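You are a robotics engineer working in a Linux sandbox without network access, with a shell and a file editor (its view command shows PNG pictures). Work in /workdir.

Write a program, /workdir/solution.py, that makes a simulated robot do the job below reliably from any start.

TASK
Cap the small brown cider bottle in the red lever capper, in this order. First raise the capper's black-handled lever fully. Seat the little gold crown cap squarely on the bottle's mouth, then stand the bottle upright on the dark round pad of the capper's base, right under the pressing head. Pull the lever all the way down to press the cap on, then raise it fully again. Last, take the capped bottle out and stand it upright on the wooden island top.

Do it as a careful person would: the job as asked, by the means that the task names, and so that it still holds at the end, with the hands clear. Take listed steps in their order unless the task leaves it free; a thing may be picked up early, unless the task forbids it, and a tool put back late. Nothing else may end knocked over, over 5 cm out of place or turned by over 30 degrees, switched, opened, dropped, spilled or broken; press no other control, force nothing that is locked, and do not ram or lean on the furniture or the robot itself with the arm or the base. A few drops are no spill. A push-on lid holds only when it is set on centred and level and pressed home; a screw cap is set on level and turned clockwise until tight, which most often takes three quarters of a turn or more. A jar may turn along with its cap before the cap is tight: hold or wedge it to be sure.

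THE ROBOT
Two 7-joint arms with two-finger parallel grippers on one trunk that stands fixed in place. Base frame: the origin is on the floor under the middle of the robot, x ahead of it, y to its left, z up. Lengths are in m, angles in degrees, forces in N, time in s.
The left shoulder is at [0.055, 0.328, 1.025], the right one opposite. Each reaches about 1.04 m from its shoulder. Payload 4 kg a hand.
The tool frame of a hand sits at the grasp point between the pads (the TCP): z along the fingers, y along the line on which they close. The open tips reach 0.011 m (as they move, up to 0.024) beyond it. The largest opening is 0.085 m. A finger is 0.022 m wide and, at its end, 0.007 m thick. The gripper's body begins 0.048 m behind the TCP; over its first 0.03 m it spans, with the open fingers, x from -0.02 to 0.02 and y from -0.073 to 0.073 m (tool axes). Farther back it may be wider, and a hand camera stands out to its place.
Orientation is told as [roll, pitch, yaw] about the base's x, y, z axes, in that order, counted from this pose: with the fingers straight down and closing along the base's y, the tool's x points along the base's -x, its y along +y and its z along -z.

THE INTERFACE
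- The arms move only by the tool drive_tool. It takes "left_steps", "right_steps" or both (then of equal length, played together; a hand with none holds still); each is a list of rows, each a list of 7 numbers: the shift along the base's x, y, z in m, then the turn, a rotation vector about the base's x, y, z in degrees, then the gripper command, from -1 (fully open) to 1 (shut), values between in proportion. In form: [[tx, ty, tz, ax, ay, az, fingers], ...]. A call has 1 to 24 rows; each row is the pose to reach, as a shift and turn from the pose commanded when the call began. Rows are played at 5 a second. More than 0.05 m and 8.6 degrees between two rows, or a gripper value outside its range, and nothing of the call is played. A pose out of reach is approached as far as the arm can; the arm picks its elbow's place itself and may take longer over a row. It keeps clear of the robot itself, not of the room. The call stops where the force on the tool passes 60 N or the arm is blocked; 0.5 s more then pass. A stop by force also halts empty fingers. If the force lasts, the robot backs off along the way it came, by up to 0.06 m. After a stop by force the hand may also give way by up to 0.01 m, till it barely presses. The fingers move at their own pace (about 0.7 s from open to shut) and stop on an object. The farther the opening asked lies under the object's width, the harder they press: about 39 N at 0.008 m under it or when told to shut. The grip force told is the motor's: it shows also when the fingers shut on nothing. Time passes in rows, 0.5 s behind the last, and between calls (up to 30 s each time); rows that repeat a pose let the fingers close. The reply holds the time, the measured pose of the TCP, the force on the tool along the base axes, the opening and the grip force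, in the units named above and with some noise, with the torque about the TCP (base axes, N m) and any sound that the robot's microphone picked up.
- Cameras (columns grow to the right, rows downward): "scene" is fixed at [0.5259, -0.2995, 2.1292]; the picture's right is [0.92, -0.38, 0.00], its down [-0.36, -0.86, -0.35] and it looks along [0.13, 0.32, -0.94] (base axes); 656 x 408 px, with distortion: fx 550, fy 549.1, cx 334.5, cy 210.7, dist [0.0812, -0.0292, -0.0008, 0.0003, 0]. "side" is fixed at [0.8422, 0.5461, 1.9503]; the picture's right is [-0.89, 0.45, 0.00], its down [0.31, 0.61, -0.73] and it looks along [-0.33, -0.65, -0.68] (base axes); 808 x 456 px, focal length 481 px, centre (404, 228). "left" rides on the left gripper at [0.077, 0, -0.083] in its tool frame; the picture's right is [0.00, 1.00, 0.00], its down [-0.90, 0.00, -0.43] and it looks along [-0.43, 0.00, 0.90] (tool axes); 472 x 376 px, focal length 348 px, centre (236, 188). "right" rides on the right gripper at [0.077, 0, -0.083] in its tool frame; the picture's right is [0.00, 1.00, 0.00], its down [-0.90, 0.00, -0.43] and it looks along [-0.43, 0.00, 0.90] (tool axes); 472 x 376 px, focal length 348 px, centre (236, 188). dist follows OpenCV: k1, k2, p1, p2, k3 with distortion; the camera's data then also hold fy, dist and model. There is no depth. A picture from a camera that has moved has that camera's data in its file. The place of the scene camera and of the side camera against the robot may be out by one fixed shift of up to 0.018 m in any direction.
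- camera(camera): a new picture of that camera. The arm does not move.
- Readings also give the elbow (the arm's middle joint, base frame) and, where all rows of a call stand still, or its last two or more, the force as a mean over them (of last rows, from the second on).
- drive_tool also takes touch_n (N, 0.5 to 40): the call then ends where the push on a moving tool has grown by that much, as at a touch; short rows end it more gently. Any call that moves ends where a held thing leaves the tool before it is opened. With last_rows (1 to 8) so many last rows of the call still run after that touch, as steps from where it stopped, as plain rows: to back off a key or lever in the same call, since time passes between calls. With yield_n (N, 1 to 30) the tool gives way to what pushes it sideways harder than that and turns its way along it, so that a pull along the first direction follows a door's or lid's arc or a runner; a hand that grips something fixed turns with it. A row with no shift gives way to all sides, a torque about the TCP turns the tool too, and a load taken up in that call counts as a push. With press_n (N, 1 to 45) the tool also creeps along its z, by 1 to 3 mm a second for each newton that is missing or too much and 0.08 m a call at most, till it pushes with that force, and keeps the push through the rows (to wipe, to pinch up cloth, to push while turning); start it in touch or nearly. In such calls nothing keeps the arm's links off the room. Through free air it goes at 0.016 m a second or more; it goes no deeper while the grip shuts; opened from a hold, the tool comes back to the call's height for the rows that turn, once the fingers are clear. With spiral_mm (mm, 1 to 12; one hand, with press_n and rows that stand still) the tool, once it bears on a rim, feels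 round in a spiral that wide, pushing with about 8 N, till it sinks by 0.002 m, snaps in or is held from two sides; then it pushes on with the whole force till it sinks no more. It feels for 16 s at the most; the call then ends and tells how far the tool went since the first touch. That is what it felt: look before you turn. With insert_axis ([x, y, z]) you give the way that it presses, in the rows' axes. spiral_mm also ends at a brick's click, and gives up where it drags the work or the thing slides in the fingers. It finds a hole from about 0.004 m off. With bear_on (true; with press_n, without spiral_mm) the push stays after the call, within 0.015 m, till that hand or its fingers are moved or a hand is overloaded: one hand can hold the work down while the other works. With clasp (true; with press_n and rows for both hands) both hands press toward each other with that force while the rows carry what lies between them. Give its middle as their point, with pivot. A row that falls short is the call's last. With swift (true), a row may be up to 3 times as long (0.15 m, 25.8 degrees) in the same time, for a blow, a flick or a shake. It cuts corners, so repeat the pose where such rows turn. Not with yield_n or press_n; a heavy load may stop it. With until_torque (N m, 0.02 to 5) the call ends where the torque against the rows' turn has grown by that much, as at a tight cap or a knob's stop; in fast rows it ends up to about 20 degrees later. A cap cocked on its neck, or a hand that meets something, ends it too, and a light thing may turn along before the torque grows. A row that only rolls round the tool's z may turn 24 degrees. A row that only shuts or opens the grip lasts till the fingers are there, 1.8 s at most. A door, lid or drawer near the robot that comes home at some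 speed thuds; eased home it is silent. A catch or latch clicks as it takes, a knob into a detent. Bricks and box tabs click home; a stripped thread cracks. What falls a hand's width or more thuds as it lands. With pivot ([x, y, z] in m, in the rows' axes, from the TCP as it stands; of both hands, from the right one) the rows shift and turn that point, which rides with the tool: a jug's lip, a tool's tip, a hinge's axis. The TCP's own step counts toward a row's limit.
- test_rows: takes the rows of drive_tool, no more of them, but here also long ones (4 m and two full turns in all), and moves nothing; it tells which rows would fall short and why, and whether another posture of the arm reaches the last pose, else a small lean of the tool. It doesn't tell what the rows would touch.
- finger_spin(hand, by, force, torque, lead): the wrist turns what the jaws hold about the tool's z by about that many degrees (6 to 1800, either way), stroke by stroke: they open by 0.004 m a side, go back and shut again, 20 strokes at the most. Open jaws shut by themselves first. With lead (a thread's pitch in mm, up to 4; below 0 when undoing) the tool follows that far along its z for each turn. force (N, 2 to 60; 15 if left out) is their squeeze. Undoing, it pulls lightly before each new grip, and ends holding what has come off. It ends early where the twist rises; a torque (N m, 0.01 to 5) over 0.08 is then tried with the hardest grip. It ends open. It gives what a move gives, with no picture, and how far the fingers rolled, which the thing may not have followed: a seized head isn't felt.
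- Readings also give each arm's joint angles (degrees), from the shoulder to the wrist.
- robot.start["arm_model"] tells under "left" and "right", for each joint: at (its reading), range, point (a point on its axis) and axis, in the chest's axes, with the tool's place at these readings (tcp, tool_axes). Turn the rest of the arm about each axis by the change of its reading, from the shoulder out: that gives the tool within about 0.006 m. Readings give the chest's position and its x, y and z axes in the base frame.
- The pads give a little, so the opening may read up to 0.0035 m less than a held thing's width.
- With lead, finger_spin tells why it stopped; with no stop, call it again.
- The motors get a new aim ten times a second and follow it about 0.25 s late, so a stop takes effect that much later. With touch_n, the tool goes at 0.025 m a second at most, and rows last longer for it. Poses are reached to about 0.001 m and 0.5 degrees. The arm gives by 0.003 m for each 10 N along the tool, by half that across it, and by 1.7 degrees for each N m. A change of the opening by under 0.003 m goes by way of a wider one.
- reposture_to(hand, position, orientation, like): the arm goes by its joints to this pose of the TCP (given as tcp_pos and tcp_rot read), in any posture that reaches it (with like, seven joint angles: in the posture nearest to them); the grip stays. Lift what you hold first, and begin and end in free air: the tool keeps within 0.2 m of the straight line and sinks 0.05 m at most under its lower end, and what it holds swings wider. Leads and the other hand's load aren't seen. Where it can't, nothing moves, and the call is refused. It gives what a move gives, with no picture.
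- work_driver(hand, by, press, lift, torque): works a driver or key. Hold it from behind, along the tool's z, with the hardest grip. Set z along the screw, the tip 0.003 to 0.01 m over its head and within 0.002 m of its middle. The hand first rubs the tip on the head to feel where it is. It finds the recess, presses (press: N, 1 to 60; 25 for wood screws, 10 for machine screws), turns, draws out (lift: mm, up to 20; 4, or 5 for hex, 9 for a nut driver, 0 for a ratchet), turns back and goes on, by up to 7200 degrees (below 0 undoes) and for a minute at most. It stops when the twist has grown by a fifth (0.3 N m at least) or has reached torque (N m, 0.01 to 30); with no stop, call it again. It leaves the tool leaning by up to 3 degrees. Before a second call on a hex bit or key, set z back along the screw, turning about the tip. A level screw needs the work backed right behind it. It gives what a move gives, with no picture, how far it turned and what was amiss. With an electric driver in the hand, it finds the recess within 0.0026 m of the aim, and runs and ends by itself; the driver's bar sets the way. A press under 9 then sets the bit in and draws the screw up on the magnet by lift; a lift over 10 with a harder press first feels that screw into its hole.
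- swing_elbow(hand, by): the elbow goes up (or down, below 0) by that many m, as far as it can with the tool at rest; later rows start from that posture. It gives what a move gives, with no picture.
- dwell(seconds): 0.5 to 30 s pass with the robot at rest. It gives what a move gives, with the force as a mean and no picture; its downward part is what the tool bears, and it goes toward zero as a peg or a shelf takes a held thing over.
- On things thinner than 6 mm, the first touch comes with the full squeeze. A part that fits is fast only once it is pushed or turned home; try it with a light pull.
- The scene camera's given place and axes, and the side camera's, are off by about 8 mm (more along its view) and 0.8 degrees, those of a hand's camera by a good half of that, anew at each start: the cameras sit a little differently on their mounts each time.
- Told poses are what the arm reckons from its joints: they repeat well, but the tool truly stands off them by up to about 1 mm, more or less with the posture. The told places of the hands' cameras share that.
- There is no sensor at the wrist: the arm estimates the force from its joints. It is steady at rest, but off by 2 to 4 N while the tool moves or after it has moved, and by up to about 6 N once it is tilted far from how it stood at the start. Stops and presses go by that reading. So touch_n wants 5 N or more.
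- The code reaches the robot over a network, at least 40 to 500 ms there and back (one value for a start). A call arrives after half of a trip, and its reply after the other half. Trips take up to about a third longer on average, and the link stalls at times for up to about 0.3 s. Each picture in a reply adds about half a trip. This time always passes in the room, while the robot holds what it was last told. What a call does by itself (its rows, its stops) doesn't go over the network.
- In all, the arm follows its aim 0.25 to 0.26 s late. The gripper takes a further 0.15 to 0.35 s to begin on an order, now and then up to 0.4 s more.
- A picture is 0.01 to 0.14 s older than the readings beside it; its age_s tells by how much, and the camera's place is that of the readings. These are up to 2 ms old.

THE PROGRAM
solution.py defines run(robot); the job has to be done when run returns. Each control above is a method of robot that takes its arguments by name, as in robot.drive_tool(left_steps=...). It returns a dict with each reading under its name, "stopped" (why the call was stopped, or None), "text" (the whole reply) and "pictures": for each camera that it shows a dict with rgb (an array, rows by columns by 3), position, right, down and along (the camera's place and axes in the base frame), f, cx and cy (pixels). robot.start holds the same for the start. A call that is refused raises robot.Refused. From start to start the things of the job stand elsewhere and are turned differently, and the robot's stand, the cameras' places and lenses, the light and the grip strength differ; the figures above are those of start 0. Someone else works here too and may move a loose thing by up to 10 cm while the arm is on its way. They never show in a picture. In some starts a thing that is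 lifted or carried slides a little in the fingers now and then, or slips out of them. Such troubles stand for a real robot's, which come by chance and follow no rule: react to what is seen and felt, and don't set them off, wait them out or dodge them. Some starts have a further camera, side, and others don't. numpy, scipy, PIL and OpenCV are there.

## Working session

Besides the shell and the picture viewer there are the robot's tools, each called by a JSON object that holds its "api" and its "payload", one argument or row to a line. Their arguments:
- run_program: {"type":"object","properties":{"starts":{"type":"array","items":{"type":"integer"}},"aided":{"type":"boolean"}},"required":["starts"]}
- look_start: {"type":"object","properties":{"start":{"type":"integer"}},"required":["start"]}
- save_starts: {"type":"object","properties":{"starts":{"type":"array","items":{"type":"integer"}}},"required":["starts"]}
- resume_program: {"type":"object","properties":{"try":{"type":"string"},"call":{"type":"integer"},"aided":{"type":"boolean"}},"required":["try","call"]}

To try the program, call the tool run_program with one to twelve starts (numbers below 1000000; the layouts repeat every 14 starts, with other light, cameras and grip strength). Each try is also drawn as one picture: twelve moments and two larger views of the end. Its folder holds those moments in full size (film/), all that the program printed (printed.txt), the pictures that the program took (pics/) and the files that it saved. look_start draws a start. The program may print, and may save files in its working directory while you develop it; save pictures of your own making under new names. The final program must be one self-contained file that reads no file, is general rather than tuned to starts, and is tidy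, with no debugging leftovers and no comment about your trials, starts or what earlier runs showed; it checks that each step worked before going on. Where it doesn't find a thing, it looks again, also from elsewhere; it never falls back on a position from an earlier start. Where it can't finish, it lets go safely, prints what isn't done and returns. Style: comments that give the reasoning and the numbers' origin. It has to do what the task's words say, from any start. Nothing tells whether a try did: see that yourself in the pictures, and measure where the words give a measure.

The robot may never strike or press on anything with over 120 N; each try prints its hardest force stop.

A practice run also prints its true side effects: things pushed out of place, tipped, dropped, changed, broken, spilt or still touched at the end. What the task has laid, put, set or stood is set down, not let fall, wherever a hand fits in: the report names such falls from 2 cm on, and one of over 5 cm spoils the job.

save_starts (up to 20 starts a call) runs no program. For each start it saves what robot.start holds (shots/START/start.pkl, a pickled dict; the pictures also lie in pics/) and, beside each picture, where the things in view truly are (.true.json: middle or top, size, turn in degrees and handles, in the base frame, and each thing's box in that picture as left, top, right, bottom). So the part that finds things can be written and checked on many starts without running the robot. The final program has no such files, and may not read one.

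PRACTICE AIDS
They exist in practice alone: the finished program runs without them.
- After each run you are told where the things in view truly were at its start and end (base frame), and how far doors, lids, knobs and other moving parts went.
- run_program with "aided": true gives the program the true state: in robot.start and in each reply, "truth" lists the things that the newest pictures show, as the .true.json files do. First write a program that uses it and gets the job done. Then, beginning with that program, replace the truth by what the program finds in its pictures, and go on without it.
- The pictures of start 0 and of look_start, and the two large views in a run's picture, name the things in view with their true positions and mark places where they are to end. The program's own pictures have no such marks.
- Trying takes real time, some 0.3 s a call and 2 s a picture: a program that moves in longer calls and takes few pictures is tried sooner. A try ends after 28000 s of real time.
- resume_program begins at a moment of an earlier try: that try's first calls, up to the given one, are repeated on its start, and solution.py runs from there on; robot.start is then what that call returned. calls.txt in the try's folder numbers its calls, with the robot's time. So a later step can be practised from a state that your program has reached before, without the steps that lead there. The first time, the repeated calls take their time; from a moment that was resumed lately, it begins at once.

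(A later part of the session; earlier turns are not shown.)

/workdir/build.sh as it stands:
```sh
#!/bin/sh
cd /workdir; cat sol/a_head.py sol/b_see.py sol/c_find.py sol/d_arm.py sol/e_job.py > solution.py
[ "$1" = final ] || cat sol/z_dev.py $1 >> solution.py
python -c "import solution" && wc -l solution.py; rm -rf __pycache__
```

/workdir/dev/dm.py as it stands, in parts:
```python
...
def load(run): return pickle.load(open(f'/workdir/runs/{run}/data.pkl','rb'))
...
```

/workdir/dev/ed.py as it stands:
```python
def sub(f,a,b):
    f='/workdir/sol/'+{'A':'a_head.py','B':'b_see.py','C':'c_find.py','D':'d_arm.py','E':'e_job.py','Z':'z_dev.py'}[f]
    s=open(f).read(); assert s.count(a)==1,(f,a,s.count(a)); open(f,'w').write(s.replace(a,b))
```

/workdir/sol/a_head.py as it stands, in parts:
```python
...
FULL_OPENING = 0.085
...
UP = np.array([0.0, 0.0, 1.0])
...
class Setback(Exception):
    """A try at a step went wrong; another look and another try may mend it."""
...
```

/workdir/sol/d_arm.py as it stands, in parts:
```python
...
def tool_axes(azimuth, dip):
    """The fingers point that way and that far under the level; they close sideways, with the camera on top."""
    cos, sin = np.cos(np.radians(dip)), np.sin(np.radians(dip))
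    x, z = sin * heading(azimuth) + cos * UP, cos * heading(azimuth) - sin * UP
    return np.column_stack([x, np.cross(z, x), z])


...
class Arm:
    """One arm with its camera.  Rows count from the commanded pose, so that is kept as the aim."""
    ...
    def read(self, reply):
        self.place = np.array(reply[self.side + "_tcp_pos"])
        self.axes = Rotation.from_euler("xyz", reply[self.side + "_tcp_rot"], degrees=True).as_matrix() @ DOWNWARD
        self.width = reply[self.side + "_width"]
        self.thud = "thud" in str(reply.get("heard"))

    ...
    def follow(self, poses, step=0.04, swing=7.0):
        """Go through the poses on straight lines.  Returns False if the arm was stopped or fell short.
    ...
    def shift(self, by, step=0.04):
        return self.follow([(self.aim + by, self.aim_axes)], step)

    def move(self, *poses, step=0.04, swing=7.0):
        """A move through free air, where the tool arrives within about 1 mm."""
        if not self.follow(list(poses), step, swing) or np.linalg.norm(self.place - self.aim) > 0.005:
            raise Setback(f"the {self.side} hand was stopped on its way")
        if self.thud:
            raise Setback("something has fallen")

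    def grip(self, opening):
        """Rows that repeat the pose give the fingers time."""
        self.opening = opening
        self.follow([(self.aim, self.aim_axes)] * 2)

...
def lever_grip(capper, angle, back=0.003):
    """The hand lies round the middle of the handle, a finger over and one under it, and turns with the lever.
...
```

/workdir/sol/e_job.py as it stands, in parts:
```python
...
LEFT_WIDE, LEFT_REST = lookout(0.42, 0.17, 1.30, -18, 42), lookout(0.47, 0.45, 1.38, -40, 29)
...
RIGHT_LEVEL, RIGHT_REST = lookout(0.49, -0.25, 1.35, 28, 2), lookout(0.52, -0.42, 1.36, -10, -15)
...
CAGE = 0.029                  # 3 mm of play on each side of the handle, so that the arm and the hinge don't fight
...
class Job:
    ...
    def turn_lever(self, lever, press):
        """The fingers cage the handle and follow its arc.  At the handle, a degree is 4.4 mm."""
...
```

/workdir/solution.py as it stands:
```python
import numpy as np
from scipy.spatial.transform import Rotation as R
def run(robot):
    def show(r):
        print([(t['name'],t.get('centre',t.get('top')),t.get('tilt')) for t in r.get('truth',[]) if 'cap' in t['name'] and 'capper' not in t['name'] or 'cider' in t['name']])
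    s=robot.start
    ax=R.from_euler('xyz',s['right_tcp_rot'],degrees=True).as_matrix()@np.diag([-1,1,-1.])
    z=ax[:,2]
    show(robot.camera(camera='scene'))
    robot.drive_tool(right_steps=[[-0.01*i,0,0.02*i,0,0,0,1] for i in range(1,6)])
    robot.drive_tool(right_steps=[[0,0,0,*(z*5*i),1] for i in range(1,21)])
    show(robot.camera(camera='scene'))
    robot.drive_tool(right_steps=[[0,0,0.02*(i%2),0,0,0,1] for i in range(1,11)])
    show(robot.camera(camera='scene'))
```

```bash
cd /workdir && sed -n 55,90p runs/008_start0/solution.py; cut -c1-260 runs/008_start0/printed.txt; echo; cut -c1-260 runs/006_start0/printed.txt | tail -50
```

```text
    e,e2,psi,phi=np.radians([e,e+bend,psi,phi]); u=np.array([0,np.cos(e2),np.sin(e2)]); n=np.array([0,-np.sin(e2),np.cos(e2)]); X=np.array([1.,0,0])
    X2=np.cos(phi)*X-np.sin(phi)*n
    z=np.cos(psi)*X2+np.sin(psi)*u; x=sg*(np.cos(psi)*u-np.sin(psi)*X2)
    return piv+r*np.array([0,np.cos(e),np.sin(e)])-0.003*z,np.column_stack([x,np.cross(z,x),z])
def G(w): return 1-2*w/0.085
def tr(b,names=('bottle capper lever','crown cap','small cider bottle'),c='scene'):
    b.pic(c)
    print('   TRUE',[(t['name'][-5:],t.get('handles',t['centre']),t.get('now',t.get('tilt')),t.get('foot_top_z')) for t in b.log[-1]['truth'] if t['name'] in names])
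def now(b,name,key):
    for c in (None,'scene'):
        if c: b.pic(c)
        for t in b.log[-1]['truth']:
            if t['name']==name: return np.array(t[key])
def extra(b):
    known=('tcp_pos','tcp_rot','wrist_force','torque','width','gripper_force','joint angles','elbow','chest','t:')
    print('   |',[l for l in b.last['text'].split('\n') if not any(k in l.split(':')[0]+':' for k in known)])
def run(robot):
    b=Rb(robot); piv=np.array([0.77,-0.195,1.16]); b.g['right']=G(0.030)
    b.rows('right',[lever(piv,e) for e in np.arange(11,-6,-1)],touch_n=6); b.show('right','touch'); extra(b); tr(b)
    for f in (22,):
        try:
            b.last=robot.drive_tool(right_steps=[[0,0,0,0,0,0,G(0.030)]]*12,press_n=f,insert_axis=[0,0,-1]); b.show('right',f); extra(b); tr(b)
        except robot.Refused as e: print('refused',e); break
    b.cmd['right']=b.pose('right')
    b.move('right',*lever(piv,0)); b.rows('right',[lever(piv,e) for e in np.linspace(0,90,24)[1:]]); extra(b); tr(b)
    b.grip('right',-1); p,Q=b.pose('right'); b.move('right',p-0.08*Q[:,2]); b.move('right',[0.6,-0.3,1.35])
    Q=tool(-55,15); c=np.array([0.77,-0.11,1.123])
    b.move('left',c-0.1*Q[:,2]+[0,0,0.012],Q,g=G(0.05)); b.pic('left'); b.move('left',c-0.014*Q[:,2]+[0,0,0.0105],v=0.01); b.pic('left')
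    b.grip('left',1); b.show('left'); p=b.cmd['left'][0]; b.move('left',p+[0,0,0.012],v=0.002); b.show('left'); extra(b); tr(b,c='left')
STOP stopped in row 17 (right hand): the force on the tool changed by as much as was asked; the commanded pose now lies on the row's line, as far along as the tool got
touch t 119.3 right [0.768, 0.0521, 1.1559] [91.8, 1.9, -62.3] F [1.2, -3.5, -0.1] T [0.74, -0.17, 0.4] w 0.0308 1.0 J [20, 39, -14, 93, -4, -44, 100] err [0. 0. 0.]
   | ["right joints allow a turn about the tool's z of: [360.0, -260.0]", "stopped in row 17 (right hand): the force on the tool changed by as much as was asked; the commanded pose now lies on the row's line, as far along as the tool got"]
   TRUE [('lever', [[0.77, 0.07, 1.161]], 1.8, None), ('n cap', [0.77, -0.11, 1.122], 1, [1.119, 1.126]), ('ottle', [0.771, -0.11, 1.0], 0, [0.88, 1.12])]
22 t 122.6 right [0.7688, 0.0525, 1.1491] [93.6, 2.2, -62.2] F [3.1, -2.3, 22.1] T [0.52, 0.02, 0.44] w 0.0333 11.3 J [20, 41, -14, 94, -3, -48, 99] err [ 0.8  0.4 -6.8]
   | ['left_mean force: [0.51, -2.24, -1.16]', 'right_mean force: [3.04, -2.16, 15.44]', "right joints allow a turn about the tool's z of: [360.0, -260.0]"]
   TRUE [('lever', [[0.77, 0.07, 1.156]], 2.9, None), ('n cap', [0.77, -0.111, 1.121], 2, [1.117, 1.125]), ('ottle', [0.771, -0.11, 1.0], 0, [0.88, 1.12])]
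   | ["right joints allow a turn about the tool's z of: [340.0, -360.0]"]
   TRUE [('lever', [[0.77, -0.195, 1.425]], -88.0, None), ('n cap', [0.77, -0.11, 1.123], 0, [1.12, 1.126]), ('ottle', [0.771, -0.11, 1.0], 0, [0.88, 1.12])]
 t 143.4 left [0.7623, -0.0978, 1.1366] [-0.3, 74.8, 124.6] F [0.6, -1.6, -0.9] T [-0.15, 0.05, 0.0] w 0.0308 38.8 J [18, 41, -3, 73, -96, 34, 110] err [ 0.1  1.1 -0.5]
 t 145.4 left [0.7625, -0.0981, 1.1488] [-0.3, 74.8, 124.6] F [0.1, -2.4, -1.4] T [-0.07, 0.08, 0.06] w 0.0308 38.7 J [18, 40, -2, 72, -94, 34, 107] err [ 0.3  0.8 -0.3]
   | ["left joints allow a turn about the tool's z of: [70.0, -280.0]"]
   TRUE [('lever', [[0.77, -0.195, 1.425]], -88.0, None), ('n cap', [0.77, -0.11, 1.135], 0, [1.132, 1.138]), ('ottle', [0.771, -0.11, 1.0], 0, [0.88, 1.12])]

30 t 33.8 right [0.7678, 0.02, 1.2839] [108.6, 31.2, -56.7] F [0.8, -0.7, -4.1] T [0.34, -0.18, 0.22] w 0.03 0.5 J [12, 36, -27, 90, -6, -52, 79] err [ 0.4 -0.4 -0.3]
60 t 36.7 right [0.7674, -0.0708, 1.376] [136.6, 53.8, -37.0] F [-0.6, 0.6, -2.0] T [0.12, -0.15, 0.14] w 0.03 0.8 J [2, 33, -35, 89, -11, -59, 58] err [ 0.  -0.2  0.8]
88 t 39.6 right [0.7674, -0.1867, 1.4088] [-171.3, 61.5, 7.8] F [0.3, -0.4, -2.3] T [0.09, 0.0, 0.11] w 0.03 0.0 J [-8, 32, -42, 90, -18, -65, 37] err [ 0.  -0.5  0.4]
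   TRUE [('lever', [[0.77, -0.185, 1.425]], -85.9, None), ('n cap', [0.599, -0.027, 0.863], 0, [0.86, 0.866]), ('ottle', [0.606, 0.166, 0.98], 0, [0.86, 1.1])]
top t 41.3 right [0.7671, -0.1946, 1.4084] [-167.8, 61.1, 11.1] F [0.2, 0.0, -2.3] T [0.19, -0.25, 0.37] w 0.03 0.2 J [-8, 32, -42, 91, -18, -66, 36] err [-0.3  0.3 -0.2]
   TRUE [('lever', [[0.77, -0.193, 1.425]], -87.6, None), ('n cap', [0.599, -0.027, 0.863], 0, [0.86, 0.866]), ('ottle', [0.606, 0.166, 0.98], 0, [0.86, 1.1])]
   TRUE [('lever', [[0.77, -0.194, 1.425]], -87.8, None), ('n cap', [0.599, -0.027, 0.863], 0, [0.86, 0.866]), ('ottle', [0.606, 0.166, 0.98], 0, [0.86, 1.1])]
 t 46.5 right [0.5995, -0.3012, 1.3502] [-167.4, 61.4, 11.5] F [0.8, -0.6, -2.3] T [0.18, -0.13, 0.15] w 0.0851 0.0 J [-28, 12, -42, 129, -11, -79, 10] err [-0.5 -1.2  0.2]
view t 52.9 left [0.5694, -0.0129, 0.9258] [0.0, 25.1, 155.2] F [0.8, -0.1, -0.1] T [-0.01, 0.07, 0.16] w 0.0401 0.1 J [41, 32, 7, 92, 2, 32, -12] err [0.5 0.1 0.6]
view t 54.1 left [0.5694, -0.0129, 0.9258] [0.0, 25.1, 155.2] F [0.9, -0.3, 0.0] T [0.01, 0.07, 0.18] w 0.0401 0.1 J [41, 32, 7, 92, 2, 32, -12] err [0.5 0.1 0.6]
at cap t 56.5 left [0.596, -0.026, 0.8877] [0.0, 25.1, 155.2] F [-0.2, -0.5, 0.0] T [0.03, 0.03, 0.18] w 0.0401 0.1 J [40, 38, 7, 88, 0, 29, -11] err [-0.3 -0.3  1. ]
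-0.002 t 58.0 left [0.5957, -0.0257, 0.8827] [0.0, 25.1, 155.2] F [-0.6, -1.3, -0.4] T [0.03, -0.15, 0.2] w 0.0401 0.1 J [40, 39, 7, 89, 0, 28, -11] err [-0.6  0.   1. ]
gripped t 61.1 left [0.5957, -0.026, 0.8847] [0.0, 25.1, 155.2] F [-1.4, -0.5, 0.8] T [0.03, -0.21, 0.13] w 0.0308 37.9 J [40, 38, 7, 88, 0, 28, -11] err [-0.6 -0.3  0.8]
 t 62.8 left [0.5962, -0.0259, 0.9151] [0.0, 25.1, 155.2] F [0.4, -1.4, 0.3] T [0.16, 0.01, 0.02] w 0.0308 37.8 J [40, 36, 7, 86, 0, 33, -11] err [-0.1 -0.2  1.2]
   TRUE [('lever', [[0.77, -0.194, 1.425]], -87.8, None), ('n cap', [0.599, -0.027, 0.893], 0, [0.89, 0.896]), ('ottle', [0.606, 0.166, 0.98], 0, [0.86, 1.1])]
   TRUE [('lever', [[0.77, -0.194, 1.425]], -87.8, None), ('n cap', [0.574, 0.182, 1.123], 0, [1.12, 1.126]), ('ottle', [0.606, 0.166, 0.98], 0, [0.86, 1.1])]
   TRUE [('lever', [[0.77, -0.194, 1.425]], -87.8, None), ('n cap', [0.606, 0.167, 1.106], 0, [1.103, 1.109]), ('ottle', [0.606, 0.166, 0.98], 0, [0.86, 1.1])]
 t 69.0 left [0.6034, 0.1674, 1.1279] [0.0, 25.1, 155.2] F [-0.6, -0.4, -0.2] T [-0.03, -0.03, 0.08] w 0.0308 38.3 J [19, 17, 7, 77, -8, 62, 14] err [0.1 0.1 1. ]
0.004 t 70.7 left [0.6032, 0.1672, 1.1249] [0.1, 25.2, 155.3] F [-0.4, -0.2, 2.4] T [-0.05, -0.16, 0.04] w 0.0308 37.9 J [19, 17, 7, 77, -8, 61, 14] err [-0.1 -0.1  2. ]
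0.002 t 72.2 left [0.6032, 0.1671, 1.1249] [0.1, 25.3, 155.3] F [-1.0, 0.4, 4.6] T [-0.09, -0.14, 0.06] w 0.0308 38.1 J [19, 17, 7, 77, -8, 61, 14] err [-0.1 -0.2  4. ]
   TRUE [('lever', [[0.77, -0.194, 1.425]], -87.8, None), ('n cap', [0.605, 0.167, 1.103], 0, [1.1, 1.106]), ('ottle', [0.606, 0.166, 0.98], 0, [0.86, 1.1])]
   TRUE [('lever', [[0.77, -0.194, 1.425]], -87.8, None), ('n cap', [0.605, 0.167, 1.103], 0, [1.1, 1.106]), ('ottle', [0.606, 0.166, 0.98], 0, [0.86, 1.1])]
bottle t 87.1 left [0.6033, 0.169, 0.967] [-0.1, 74.9, 124.7] F [1.5, -2.2, -2.6] T [-0.38, -0.07, -0.05] w 0.0616 39.1 J [-11, 41, 2, 119, -106, 70, 160] err [-0.5 -0.2  1. ]
lifted t 90.2 left [0.6036, 0.1688, 1.0019] [0.0, 74.8, 124.8] F [0.0, -1.4, -6.3] T [-0.17, 0.08, -0.01] w 0.0616 38.9 J [-11, 36, 3, 119, -104, 68, 154] err [-0.2 -0.4  0.9]
   TRUE [('lever', [[0.77, -0.194, 1.425]], -87.8, None), ('n cap', [0.605, 0.166, 1.138], 0, [1.135, 1.141]), ('ottle', [0.606, 0.166, 1.015], 0, [0.895, 1.135])]
down t 98.8 left [0.7683, -0.107, 0.987] [-0.3, 74.8, 124.6] F [0.8, -2.5, 0.4] T [0.1, 0.14, 0.23] w 0.0608 36.2 J [17, 53, -4, 79, -120, 38, 140] err [ 0.5 -0.2  3. ]
   TRUE [('lever', [[0.77, -0.194, 1.425]], -87.8, None), ('n cap', [0.77, -0.11, 1.123], 0, [1.12, 1.126]), ('ottle', [0.771, -0.11, 1.0], 0, [0.88, 1.12])]
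 t 105.7 left [0.5495, 0.2506, 1.1012] [-0.3, 75.0, 124.8] F [0.4, -1.8, -1.7] T [-0.28, -0.02, 0.0] w 0.0851 0.1 J [-20, 21, 9, 118, -87, 77, 138] err [-0.5  0.6  1.2]
gripped t 111.0 right [0.7681, -0.1951, 1.4088] [-167.4, 61.3, 11.3] F [0.5, -2.0, -2.5] T [0.11, -0.15, 0.33] w 0.0304 0.0 J [-8, 31, -41, 91, -18, -65, 35] err [ 0.7 -0.2  0.2]
12 t 115.0 right [0.7673, 0.0486, 1.2093] [98.5, 15.6, -60.6] F [2.5, 0.2, -3.0] T [0.22, -0.01, 0.55] w 0.0308 1.1 J [16, 39, -20, 92, -4, -48, 90] err [-0.1  0.4 -2.2]
   TRUE [('lever', [[0.77, 0.065, 1.211]], -9.1, None), ('n cap', [0.77, -0.11, 1.123], 0, [1.12, 1.126]), ('ottle', [0.771, -0.11, 1.0], 0, [0.88, 1.12])]
6 t 116.7 right [0.7681, 0.0515, 1.1849] [95.5, 10.5, -61.3] F [2.8, -0.7, -4.9] T [0.12, -0.2, 0.27] w 0.0308 1.6 J [17, 39, -18, 92, -4, -46, 94] err [ 0.7 -0.8 -0.9]
4 t 118.2 right [0.7669, 0.0534, 1.1768] [94.5, 8.8, -61.4] F [-0.4, -2.0, -3.7] T [0.54, -0.21, 0.56] w 0.0304 0.5 J [18, 39, -17, 92, -4, -46, 95] err [-0.5  0.4 -0.4]
2 t 119.8 right [0.768, 0.0526, 1.1676] [93.5, 7.0, -61.6] F [2.6, -3.3, -3.7] T [0.55, -0.06, 0.59] w 0.0304 0.6 J [18, 40, -16, 93, -3, -45, 96] err [ 0.6 -0.9 -0.9]
0 t 121.3 right [0.7677, 0.0528, 1.1599] [92.7, 5.6, -61.7] F [0.9, -1.5, -2.4] T [0.5, -0.14, 0.51] w 0.0304 0.1 J [19, 40, -16, 93, -3, -45, 97] err [ 0.3 -0.8  0. ]
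   TRUE [('lever', [[0.77, 0.07, 1.163]], 1.4, None), ('n cap', [0.77, -0.11, 1.123], 1, [1.12, 1.126]), ('ottle', [0.771, -0.11, 1.0], 0, [0.88, 1.12])]
-2 t 123.0 right [0.768, 0.0525, 1.1554] [92.2, 3.8, -61.8] F [0.8, -2.5, 2.5] T [0.27, -0.1, 0.67] w 0.0308 2.1 J [19, 40, -15, 93, -3, -44, 98] err [ 0.6 -0.9  4.2]
   TRUE [('lever', [[0.77, 0.07, 1.161]], 1.8, None), ('n cap', [0.77, -0.11, 1.122], 1, [1.119, 1.126]), ('ottle', [0.771, -0.11, 1.0], 0, [0.88, 1.12])]
-4 t 124.8 right [0.7681, 0.0522, 1.1538] [92.0, 2.0, -61.9] F [1.8, -0.3, 7.4] T [0.48, -0.1, 0.31] w 0.0315 4.1 J [20, 40, -14, 93, -3, -44, 99] err [ 0.7 -0.8 11.3]
   TRUE [('lever', [[0.77, 0.07, 1.159]], 2.1, None), ('n cap', [0.77, -0.11, 1.122], 1, [1.119, 1.126]), ('ottle', [0.771, -0.11, 1.0], 0, [0.88, 1.12])]
-6 t 126.5 right [0.7681, 0.0517, 1.1525] [91.7, 0.3, -62.2] F [0.6, -1.7, 13.4] T [0.54, -0.13, 0.29] w 0.0325 7.3 J [20, 40, -13, 93, -3, -44, 101] err [ 0.7 -0.5 18.6]
   TRUE [('lever', [[0.77, 0.07, 1.158]], 2.4, None), ('n cap', [0.77, -0.11, 1.122], 2, [1.118, 1.125]), ('ottle', [0.771, -0.11, 1.0], 0, [0.88, 1.12])]
-8 t 128.2 right [0.7684, 0.0513, 1.151] [91.2, -1.2, -62.0] F [2.3, 0.0, 18.6] T [0.75, 0.03, 0.39] w 0.0329 9.8 J [20, 39, -13, 93, -3, -43, 101] err [ 1.   0.1 25.7]
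   TRUE [('lever', [[0.77, 0.07, 1.156]], 2.7, None), ('n cap', [0.77, -0.11, 1.121], 2, [1.118, 1.125]), ('ottle', [0.771, -0.11, 1.0], 0, [0.88, 1.12])]
-10 t 130.0 right [0.7688, 0.051, 1.1494] [91.2, -3.1, -62.2] F [3.7, 1.4, 25.2] T [0.43, 0.13, 0.43] w 0.0336 12.5 J [21, 39, -12, 93, -3, -44, 103] err [ 1.4  1.2 32.7]
   TRUE [('lever', [[0.77, 0.07, 1.155]], 3.1, None), ('n cap', [0.77, -0.111, 1.121], 3, [1.117, 1.125]), ('ottle', [0.771, -0.11, 1.0], 0, [0.88, 1.12])]
STOP stopped in row 4 (right hand): the arm was blocked (hand on something outside); the commanded pose is now the measured one
-12 t 132.2 right [0.7687, 0.0501, 1.156] [91.5, -4.8, -61.9] F [-1.1, -1.5, 4.8] T [0.36, 0.03, 0.38] w 0.0312 3.4 J [21, 39, -12, 93, -2, -43, 104] err [0. 0. 0.]
   TRUE [('lever', [[0.77, 0.07, 1.16]], 2.0, None), ('n cap', [0.77, -0.11, 1.122], 1, [1.119, 1.126]), ('ottle', [0.771, -0.11, 1.0], 0, [0.88, 1.12])]
   TRUE [('lever', [[0.77, -0.185, 1.425]], -85.9, None), ('n cap', [0.77, -0.11, 1.123], 0, [1.12, 1.126]), ('ottle', [0.771, -0.11, 1.0], 0, [0.88, 1.12])]
```

```bash
cd /workdir && cut -c1-420 runs/020_start224/printed.txt; python -c "
import json
for t in json.load(open('shots/0/pics/000_scene.true.json')): print(t)
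" 2>&1 | cut -c1-400; cat runs/020_start224/calls.txt | tail -12
```

```text
start 171.5 [0.7689, 0.0529, 1.149] [-1.0, 3.6, 28.6] 0.0335 None None [3.1]
start [('bottle capper lever', 3.1, [0.77, -0.03, 1.15], None), ('crown cap', None, [0.771, -0.11, 1.121], 3), ('small cider bottle mouth', None, None, None), ('small cider bottle', None, [0.771, -0.109, 1.0], 0), ('bottle capper bottle stand', None, None, None), ('bottle capper', None, [0.77, -0.04, 1.017], 0), ('cider vat tap', 0.0, [0.904, 0.28, 1.055], None), ('cider vat', None, [1.024, 0.28, 1.112], 0), ('cider 
press 32 175.8 [0.7691, 0.0529, 1.148] [1.9, 3.5, 32.1] 0.034 None None [3.3]
 31.31]
right_still pressing with: 32
right_torque: [0.08, 0.35, -0.09]
right_width: 0.034
right_gripper_force: 13.7
right_joint angles: [63.3, 52.5, 62.5, 94.8, 12.4, -47.6, 37.1]
right_elbow: [0.2201, -0.0329, 1.276]
right joints allow a turn about the tool's z of: [360.0, -260.0]
chest position: [-0.0006, 0.0, 1.0248]
chest axes: [[1.0, 0.0, 0.0006], [0.0, 1.0, -0.0001], [-0.0006, 0.0001, 1.0]]
press 32 [('bottle capper lever', 3.3, [0.77, -0.031, 1.15], None), ('crown cap', None, [0.771, -0.11, 1.12], 3), ('small cider bottle mouth', None, None, None), ('small cider bottle', None, [0.771, -0.11, 1.0], 0), ('bottle capper bottle stand', None, None, None), ('bottle capper', None, [0.77, -0.04, 1.017], 0), ('cider vat tap', 0.0, [0.904, 0.28, 1.055], None), ('cider vat', None, [1.024, 0.28, 1.112], 0), ('cide
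press 40 180.6 [0.769, 0.0529, 1.1538] [-6.4, 1.0, 10.5] 0.0316 None stopped in row 15 (right hand): the arm was blocked (hand on something outside); the commanded pose is now the measured one [2.3]
 [63.1, 52.9, 62.2, 94.9, 10.0, -49.1, 37.9]
right_elbow: [0.2211, -0.032, 1.274]
right joints allow a turn about the tool's z of: [360.0, -260.0]
chest position: [-0.0003, -0.0001, 1.0248]
chest axes: [[1.0, 0.0, 0.0003], [0.0, 1.0, 0.0], [-0.0003, 0.0, 1.0]]
stops so far: 1
stopped in row 15 (right hand): the arm was blocked (hand on something outside); the commanded pose is now the measured one
press 40 [('bottle capper lever', 2.3, [0.77, -0.03, 1.153], None), ('crown cap', None, [0.771, -0.11, 1.122], 2), ('small cider bottle mouth', None, None, None), ('small cider bottle', None, [0.771, -0.11, 1.0], 0), ('bottle capper bottle stand', None, None, None), ('bottle capper', None, [0.77, -0.04, 1.017], 0), ('cider vat tap', 0.0, [0.904, 0.28, 1.055], None), ('cider vat', None, [1.024, 0.28, 1.112], 0), ('cid
press 40 186.2 [0.7699, 0.0536, 1.1535] [-7.7, -0.6, 12.0] 0.0312 None stopped in row 15 (right hand): the arm was blocked (hand on something outside); the commanded pose is now the measured one [2.3]
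: [62.5, 54.8, 61.5, 95.2, 5.3, -52.8, 39.3]
right_elbow: [0.2279, -0.026, 1.263]
right joints allow a turn about the tool's z of: [360.0, -260.0]
chest position: [-0.0004, -0.0001, 1.0248]
chest axes: [[1.0, 0.0, 0.0004], [0.0, 1.0, 0.0], [-0.0004, 0.0, 1.0]]
stops so far: 2
stopped in row 15 (right hand): the arm was blocked (hand on something outside); the commanded pose is now the measured one
press 40 [('bottle capper lever', 2.3, [0.77, -0.03, 1.153], None), ('crown cap', None, [0.771, -0.11, 1.122], 2), ('small cider bottle mouth', None, None, None), ('small cider bottle', None, [0.771, -0.11, 1.0], 0), ('bottle capper bottle stand', None, None, None), ('bottle capper', None, [0.77, -0.04, 1.017], 0), ('cider vat tap', 0.0, [0.904, 0.28, 1.055], None), ('cider vat', None, [1.024, 0.28, 1.112], 0), ('cid
[{'name': 'bottle capper lever', 'centre': [0.77, -0.03, 1.153], 'handles': [[0.77, 0.07, 1.159]], 'moves': 'turns', 'axis': [-1.0, 0.0, 0.0], 'pivot': [0.77, -0.195, 1.16], 'now': 2.3, 'shut_open': [-88.0, 10.0]}, {'name': 'crown cap', 'centre': [0.771, -0.11, 1.122], 'size': [0.031, 0.029, 0.006], 'yaw': -156.0, 'tilt': 2, 'foot_top_z': [1.118, 1.126]}, {'name': 'bottle capper bottle stand', 'top': [0.77, -0.11, 0.
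time_s
things
107 160.1 s camera
108 162.3 s drive_tool
109 167.4 s drive_tool
110 171.5 s drive_tool
111 171.8 s camera
112 175.8 s drive_tool
113 176.2 s camera
114 180.6 s drive_tool
115 181.0 s camera
116 186.2 s drive_tool
117 186.5 s camera
118 187.1 s camera
```

```bash
cd /workdir && sed -n 146,162p runs/023_start300/log.txt | cut -c1-170; cat > /tmp/exp.py <<'E'

def run(robot):
    L, Rr = Arm.__new__(Arm), Arm.__new__(Arm)
    for a, side in ((L,'left'),(Rr,'right')):
        a.robot, a.side = robot, side; a.read(robot.start); a.aim, a.aim_axes = a.place, a.axes; a.load=None
    L.opening=0.0; Rr.opening=CAGE
    def pic(tag, r=None):
        p=robot.camera(camera='scene'); T={t['name']:t for t in p['truth']}
        c=T.get('crown cap',{}); b=T.get('small cider bottle',{})
        print(tag, 'lever',T.get('bottle capper lever',{}).get('now'), T.get('bottle capper lever',{}).get('pivot'),'cap',c.get('centre'),c.get('tilt'),'bottle',b.get('centre'),b.get('tilt'), *([] if r is None else ['FL',r['left_wrist_force'],r['left_tcp_pos'],'FR',r['right_wrist_force'],r.get('heard'),r['stopped']]))
        return T
    T=pic('start'); piv=np.array(T['bottle capper lever']['pivot'])
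    top=piv+[0,0.300,-0.300*np.sin(np.radians(3.1))+0.0026+0.0115]
    ax=tool_axes(-30,55); tcp=top-ax@[-0.010,0,0.0215]
    L.move((tcp+[-0.03,0.06,0.08],ax)); L.move((tcp+[0,0,0.01],ax),step=0.02); pic('over')
    robot.camera(camera='left')
    for n in (15,30,45):
        r=robot.drive_tool(left_steps=[[0,0,0,0,0,0,1]]*15, press_n=n, insert_axis=[0,0,-1], bear_on=True); pic(f'press {n}',r)
    robot.camera(camera='left')
    r=robot.drive_tool(left_steps=[[0,0,0.01*i,0,0,0,1] for i in range(1,9)]); pic('left off',r); L.read(r); L.aim,L.aim_axes=L.place,L.axes
    L.opening=FULL_OPENING; L.follow([LEFT_REST])
    capper=np.r_[piv+[0,0.085,-0.3],0,0]
    r=robot.drive_tool(right_steps=[[0,0,0.005*i,0,0,0,1-2*CAGE/0.085] for i in range(1,9)]); pic('right up',r)
E
cat sol/a_head.py sol/b_see.py sol/c_find.py sol/d_arm.py sol/e_job.py /tmp/exp.py > solution.py
```

```text
#107 t130 r work_lever<press                 [ 0.6494 -0.1817  1.3685] F [-3.6, -1.6, 3.8] w 0.0848 J [59, 18, 41, 116, -28, -68, 4]
#108 PIC 34 left locate_capper<watch_capper TRUE b[ 730. -100.  880.] 0 c[ 730. -100. 1120.] 0
      fit plate 0.98 [730.5, -100.1, 860.7] [0.0, 90.0] ERR [0.5, 0.9, 0.7]
#109 PIC 35 right work_lever<press TRUE b[ 730. -100.  880.] 0 c[ 730. -100. 1120.] 0
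      fit lever 0.95 [729.0, -102.4, 860.7] [-0.3, 89.9] ERR [-1.0, -1.4, 0.7] -0.1
#110 t132 r turn_lever<work_lever            [ 0.7265 -0.1872  1.4086] F [-2.1, -3.1, 4.9] w 0.0848 J [51, 24, 41, 100, -26, -55, 2]
#111 PIC 36 right turn_lever<work_lever TRUE b[ 730. -100.  880.] 0 c[ 730. -100. 1120.] 0
      fit lever 1.00 [729.0, -101.7, 860.7] [-0.3, 90.0] ERR [-1.0, -0.7, 0.7] 0.0
#112 t134 r turn_lever<work_lever            [ 0.7263 -0.1871  1.4088] F [-1.6, -2.0, 4.3] w 0.0292 J [51, 24, 41, 100, -26, -55, 2]
#113 t138 r swing_lever<turn_lever           [0.7271 0.0614 1.1727] F [-0.4, -3.9, 3.1] w 0.0297 J [65, 44, 54, 101, 4, -48, 45]
#114 t142 r swing_lever<turn_lever           [0.7281 0.0607 1.1488] F [-0.3, 0.7, 29.6] w 0.0324 J [66, 46, 56, 101, 7, -48, 49]
#115 t147 r swing_lever<turn_lever           [ 0.7258 -0.1779  1.409 ] F [-2.1, -0.8, 4.8] w 0.0297 J [52, 24, 42, 100, -25, -55, 2]
#116 t149 r swing_lever<turn_lever           [ 0.7258 -0.1879  1.4084] F [-4.3, 0.3, 4.3] w 0.0297 J [52, 24, 42, 100, -26, -55, 1]
#117 t150 r turn_lever<work_lever            [ 0.7252 -0.1894  1.4088] F [-1.5, -4.3, 4.2] w 0.0853 J [52, 24, 42, 100, -27, -55, 1]
#118 t152 r turn_lever<work_lever            [ 0.6457 -0.1843  1.3662] F [-0.7, -3.2, 5.4] w 0.0853 J [59, 18, 40, 116, -29, -68, 4]
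#119 PIC 37 right work_lever<press TRUE b[ 730. -100.  880.] 0 c[ 730. -101. 1120.] 0
      fit lever 0.97 [729.0, -102.2, 860.7] [-0.3, 90.0] ERR [-1.0, -1.2, 0.7] -0.0
```

{"api": "resume_program", "payload": {
  "try": "023_start300",
  "call": 114,
  "aided": true
}}

```text
start 300: the program ran to its end; ended at 168 s after 17 calls; force stops 0; side effects: capper lever is still touched; picture: runs/026_start300/film.png
truly, at the start (base frame, m): bottle capper lever middle [0.73, -0.024, 1.13], turned to 10.0 degrees (shut -88.0, open 10.0); crown cap middle [0.605, 0.065, 0.863], turned 73.0 degrees; small cider bottle mouth top [0.65, 0.266, 1.1], turned 15.0 degrees; small cider bottle middle [0.65, 0.266, 0.98], turned 15.0 degrees; bottle capper bottle stand top [0.73, -0.101, 0.88], turned -180.0 degrees; bottling island top [0.6, 0.05, 0.86], turned 90.0 degrees
truly, at the end (base frame, m): bottle capper lever middle [0.73, -0.021, 1.168], turned to -3.2 degrees (shut -88.0, open 10.0); crown cap middle [0.73, -0.101, 1.123], turned 32.0 degrees; small cider bottle mouth top [0.73, -0.101, 1.12], turned -41.0 degrees; small cider bottle middle [0.73, -0.101, 1.0], turned -41.0 degrees; bottle capper bottle stand top [0.73, -0.101, 0.88], turned -180.0 degrees; bottling island top [0.6, 0.05, 0.86], turned 90.0 degrees; cider vat tap middle [0.864, 0.289, 1.055], turned to 0.0 degrees (shut 0.0, open 60.0); bottle capper middle [0.73, -0.031, 1.017], turned -180.0 degrees; cider vat lid middle [1.005, 0.289, 1.246], turned to -0.0 degrees (shut 0.0, open 100.0); cider vat middle [0.984, 0.289, 1.112], turned -90.0 degrees; tasting glass middle [0.847, 0.289, 0.903], turned 90.0 degrees; vat stand middle [1.015, 0.289, 0.925],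 turned -90.0 degrees
truly, parts that move: bottle capper lever turns from -88 (shut) to 10 (open) degrees: 10 at the start, -88 to 10 on the way, -3.2 at the end; cider vat tap turns from 0 (shut) to 60 (open) degrees: 0 at the start, 0 to 0 on the way, 0 at the end; bottling island middle top drawer slides from 0 (shut) to 190 (open) mm: 0 at the start, 0 to 0 on the way, 0 at the end; cider vat lid turns from 0 (shut) to 100 (open) degrees: -0 at the start, -0 to -0 on the way, -0 at the end; bottling island middle middle drawer slides from 0 (shut) to 190 (open) mm: 0 at the start, 0 to 0 on the way, 0 at the end; bottling island right top drawer slides from 0 (shut) to 190 (open) mm: -0 at the start, -0 to -0 on the way, -0 at the end
start lever 3.2 [0.73, -0.186, 1.16] cap [0.73, -0.102, 1.121] 3 bottle [0.73, -0.1, 1.0] 0
over lever 3.3 [0.73, -0.186, 1.16] cap [0.73, -0.102, 1.12] 3 bottle [0.73, -0.1, 1.0] 0
press 15 lever 4.0 [0.73, -0.186, 1.16] cap [0.73, -0.102, 1.12] 4 bottle [0.73, -0.101, 1.0] 0 FL [-0.1, 0.5, 14.5] [0.7269, 0.1177, 1.1899] FR [0.8, -0.3, 26.6] None None
press 30 lever 4.7 [0.73, -0.186, 1.16] cap [0.73, -0.103, 1.119] 4 bottle [0.73, -0.101, 1.0] 0 FL [1.3, 0.3, 30.3] [0.7263, 0.1179, 1.1859] FR [1.6, 0.0, 23.0] None None
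press 45 lever 3.1 [0.73, -0.186, 1.16] cap [0.73, -0.102, 1.121] 3 bottle [0.73, -0.101, 1.0] 0 FL [-0.7, -0.4, 9.9] [0.7254, 0.1181, 1.1943] FR [-3.7, -1.1, 11.2] None stopped in row 15 (left hand): the arm was blocked; the commanded pose is now the measured one
left off lever 2.4 [0.73, -0.186, 1.16] cap [0.73, -0.101, 1.122] 2 bottle [0.73, -0.101, 1.0] 0 FL [1.3, 0.0, 1.2] [0.7261, 0.117, 1.264] FR [-4.6, -1.4, 13.5] None None
right up lever -3.1 [0.73, -0.186, 1.16] cap [0.73, -0.101, 1.123] 0 bottle [0.73, -0.101, 1.0] 0 FL [1.3, 0.3, 1.4] [0.4715, 0.4503, 1.3801] FR [-1.6, -0.4, -1.7] None None
```

```bash
cd /workdir && tail -4 runs/026_start300/calls.txt; cat > /tmp/exp.py <<'E'

def run(robot):
    L, Rr = Arm.__new__(Arm), Arm.__new__(Arm)
    for a, side in ((L,'left'),(Rr,'right')):
        a.robot, a.side = robot, side; a.read(robot.start); a.aim, a.aim_axes = a.place, a.axes; a.load=None
    L.opening=0.05; Rr.opening=CAGE
    def pic(tag, cam='scene'):
        p=robot.camera(camera=cam); T={t['name']:t for t in p['truth']}
        c=T.get('crown cap',{}); b=T.get('small cider bottle',{})
        print(tag, 'lever',T.get('bottle capper lever',{}).get('now'),'cap',c.get('centre'),c.get('tilt'),'bottle',b.get('centre'),b.get('tilt'), L.width)
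        return T
    T=pic('start'); piv=np.array(T['bottle capper lever']['pivot'])
    capper=np.r_[piv+[0,0.085,-0.3],0,0]
    Rr.follow([lever_grip(capper,a) for a in np.linspace(7,90.5,22)]); Rr.grip(FULL_OPENING); Rr.shift(-0.09*Rr.aim_axes[:,2]); Rr.follow([RIGHT_REST])
    c=np.array(pic('raised')['crown cap']['centre']); Q=tool_axes(-55,15)
    L.move((c-0.1*Q[:,2]+[0,0,0.012],Q)); L.move((c-0.014*Q[:,2]+[0,0,0.0105],Q),step=0.01)
    L.grip(0.0); pic('gripped','left'); L.shift(0.012*UP,step=0.002); pic('lifted','left')
E
cat sol/a_head.py sol/b_see.py sol/c_find.py sol/d_arm.py sol/e_job.py /tmp/exp.py > solution.py
```

```text
128 162.3 s camera
129 165.3 s drive_tool
130 167.5 s drive_tool
131 167.6 s camera
```

{"api": "resume_program", "payload": {
  "try": "026_start300",
  "call": 131,
  "aided": true
}}

```text
start 300: the program ran to its end; ended at 189 s after 12 calls; force stops 0; side effects: crown cap is still touched; picture: runs/027_start300/film.png
truly, at the start (base frame, m): bottle capper lever middle [0.73, -0.024, 1.13], turned to 10.0 degrees (shut -88.0, open 10.0); crown cap middle [0.605, 0.065, 0.863], turned 73.0 degrees; small cider bottle mouth top [0.65, 0.266, 1.1], turned 15.0 degrees; small cider bottle middle [0.65, 0.266, 0.98], turned 15.0 degrees; bottle capper bottle stand top [0.73, -0.101, 0.88], turned -180.0 degrees; bottling island top [0.6, 0.05, 0.86], turned 90.0 degrees
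truly, at the end (base frame, m): bottle capper lever middle [0.73, -0.179, 1.325], turned to -88.0 degrees (shut -88.0, open 10.0); crown cap middle [0.729, -0.101, 1.135], turned 31.0 degrees; small cider bottle mouth top [0.73, -0.101, 1.12], turned -41.0 degrees; small cider bottle middle [0.73, -0.101, 1.0], turned -41.0 degrees; bottling island top [0.6, 0.05, 0.86], turned 90.0 degrees; bottle capper middle [0.73, -0.031, 1.017], turned -180.0 degrees; cherry middle [0.77, -0.373, 0.875], turned -90.0 degrees; cherry middle [0.742, -0.401, 0.875], turned -90.0 degrees; cider vat tap middle [0.864, 0.289, 1.055], turned to 0.0 degrees (shut 0.0, open 60.0); cherry middle [0.798, -0.401, 0.875], turned -90.0 degrees; cherry dish middle [0.77, -0.4, 0.871], turned -90.0 degrees; cherry middle [0.77, -0.429, 0.875], turned -90.0 degrees; cherry stoner plunger middle [1.03, -0.4, 1.098], slid to -0.0 (shut 0.0, open 0.062)
truly, parts that move: bottle capper lever turns from -88 (shut) to 10 (open) degrees: 10 at the start, -88 to 10 on the way, -88 at the end; cider vat tap turns from 0 (shut) to 60 (open) degrees: 0 at the start, 0 to 0 on the way, 0 at the end; cider vat lid turns from 0 (shut) to 100 (open) degrees: -0 at the start, -0 to -0 on the way, -0 at the end; bottling island middle top drawer slides from 0 (shut) to 190 (open) mm: 0 at the start, 0 to 0 on the way, 0 at the end; cherry stoner plunger slides from 0 (shut) to 62 (open) mm: -0 at the start, -0 to -0 on the way, -0 at the end
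start lever -3.2 cap None None bottle [0.73, -0.101, 1.0] 0 0.0853
raised lever -88.0 cap [0.73, -0.101, 1.123] 0 bottle [0.73, -0.101, 1.0] 0 0.0853
gripped lever -88.0 cap [0.729, -0.101, 1.123] 0 bottle [0.73, -0.101, 1.0] 0 0.0308
lifted lever -88.0 cap [0.729, -0.101, 1.135] 0 bottle [0.73, -0.101, 1.0] 0 0.0308
```

```bash
cd /workdir && cp -r sol sol_v4 && cd dev && python - <<'E'
from ed import sub
sub('E','''                raise Setback("the lever has turned")
            self.turn_lever(lever, press)''','''                raise Setback("the lever has turned")
            self.capper = lever  # this close, the handle tells the capper's place better than the plate did
            self.turn_lever(lever, press)''')
E
cd .. && ./build.sh
```

```text
1497 solution.py
```

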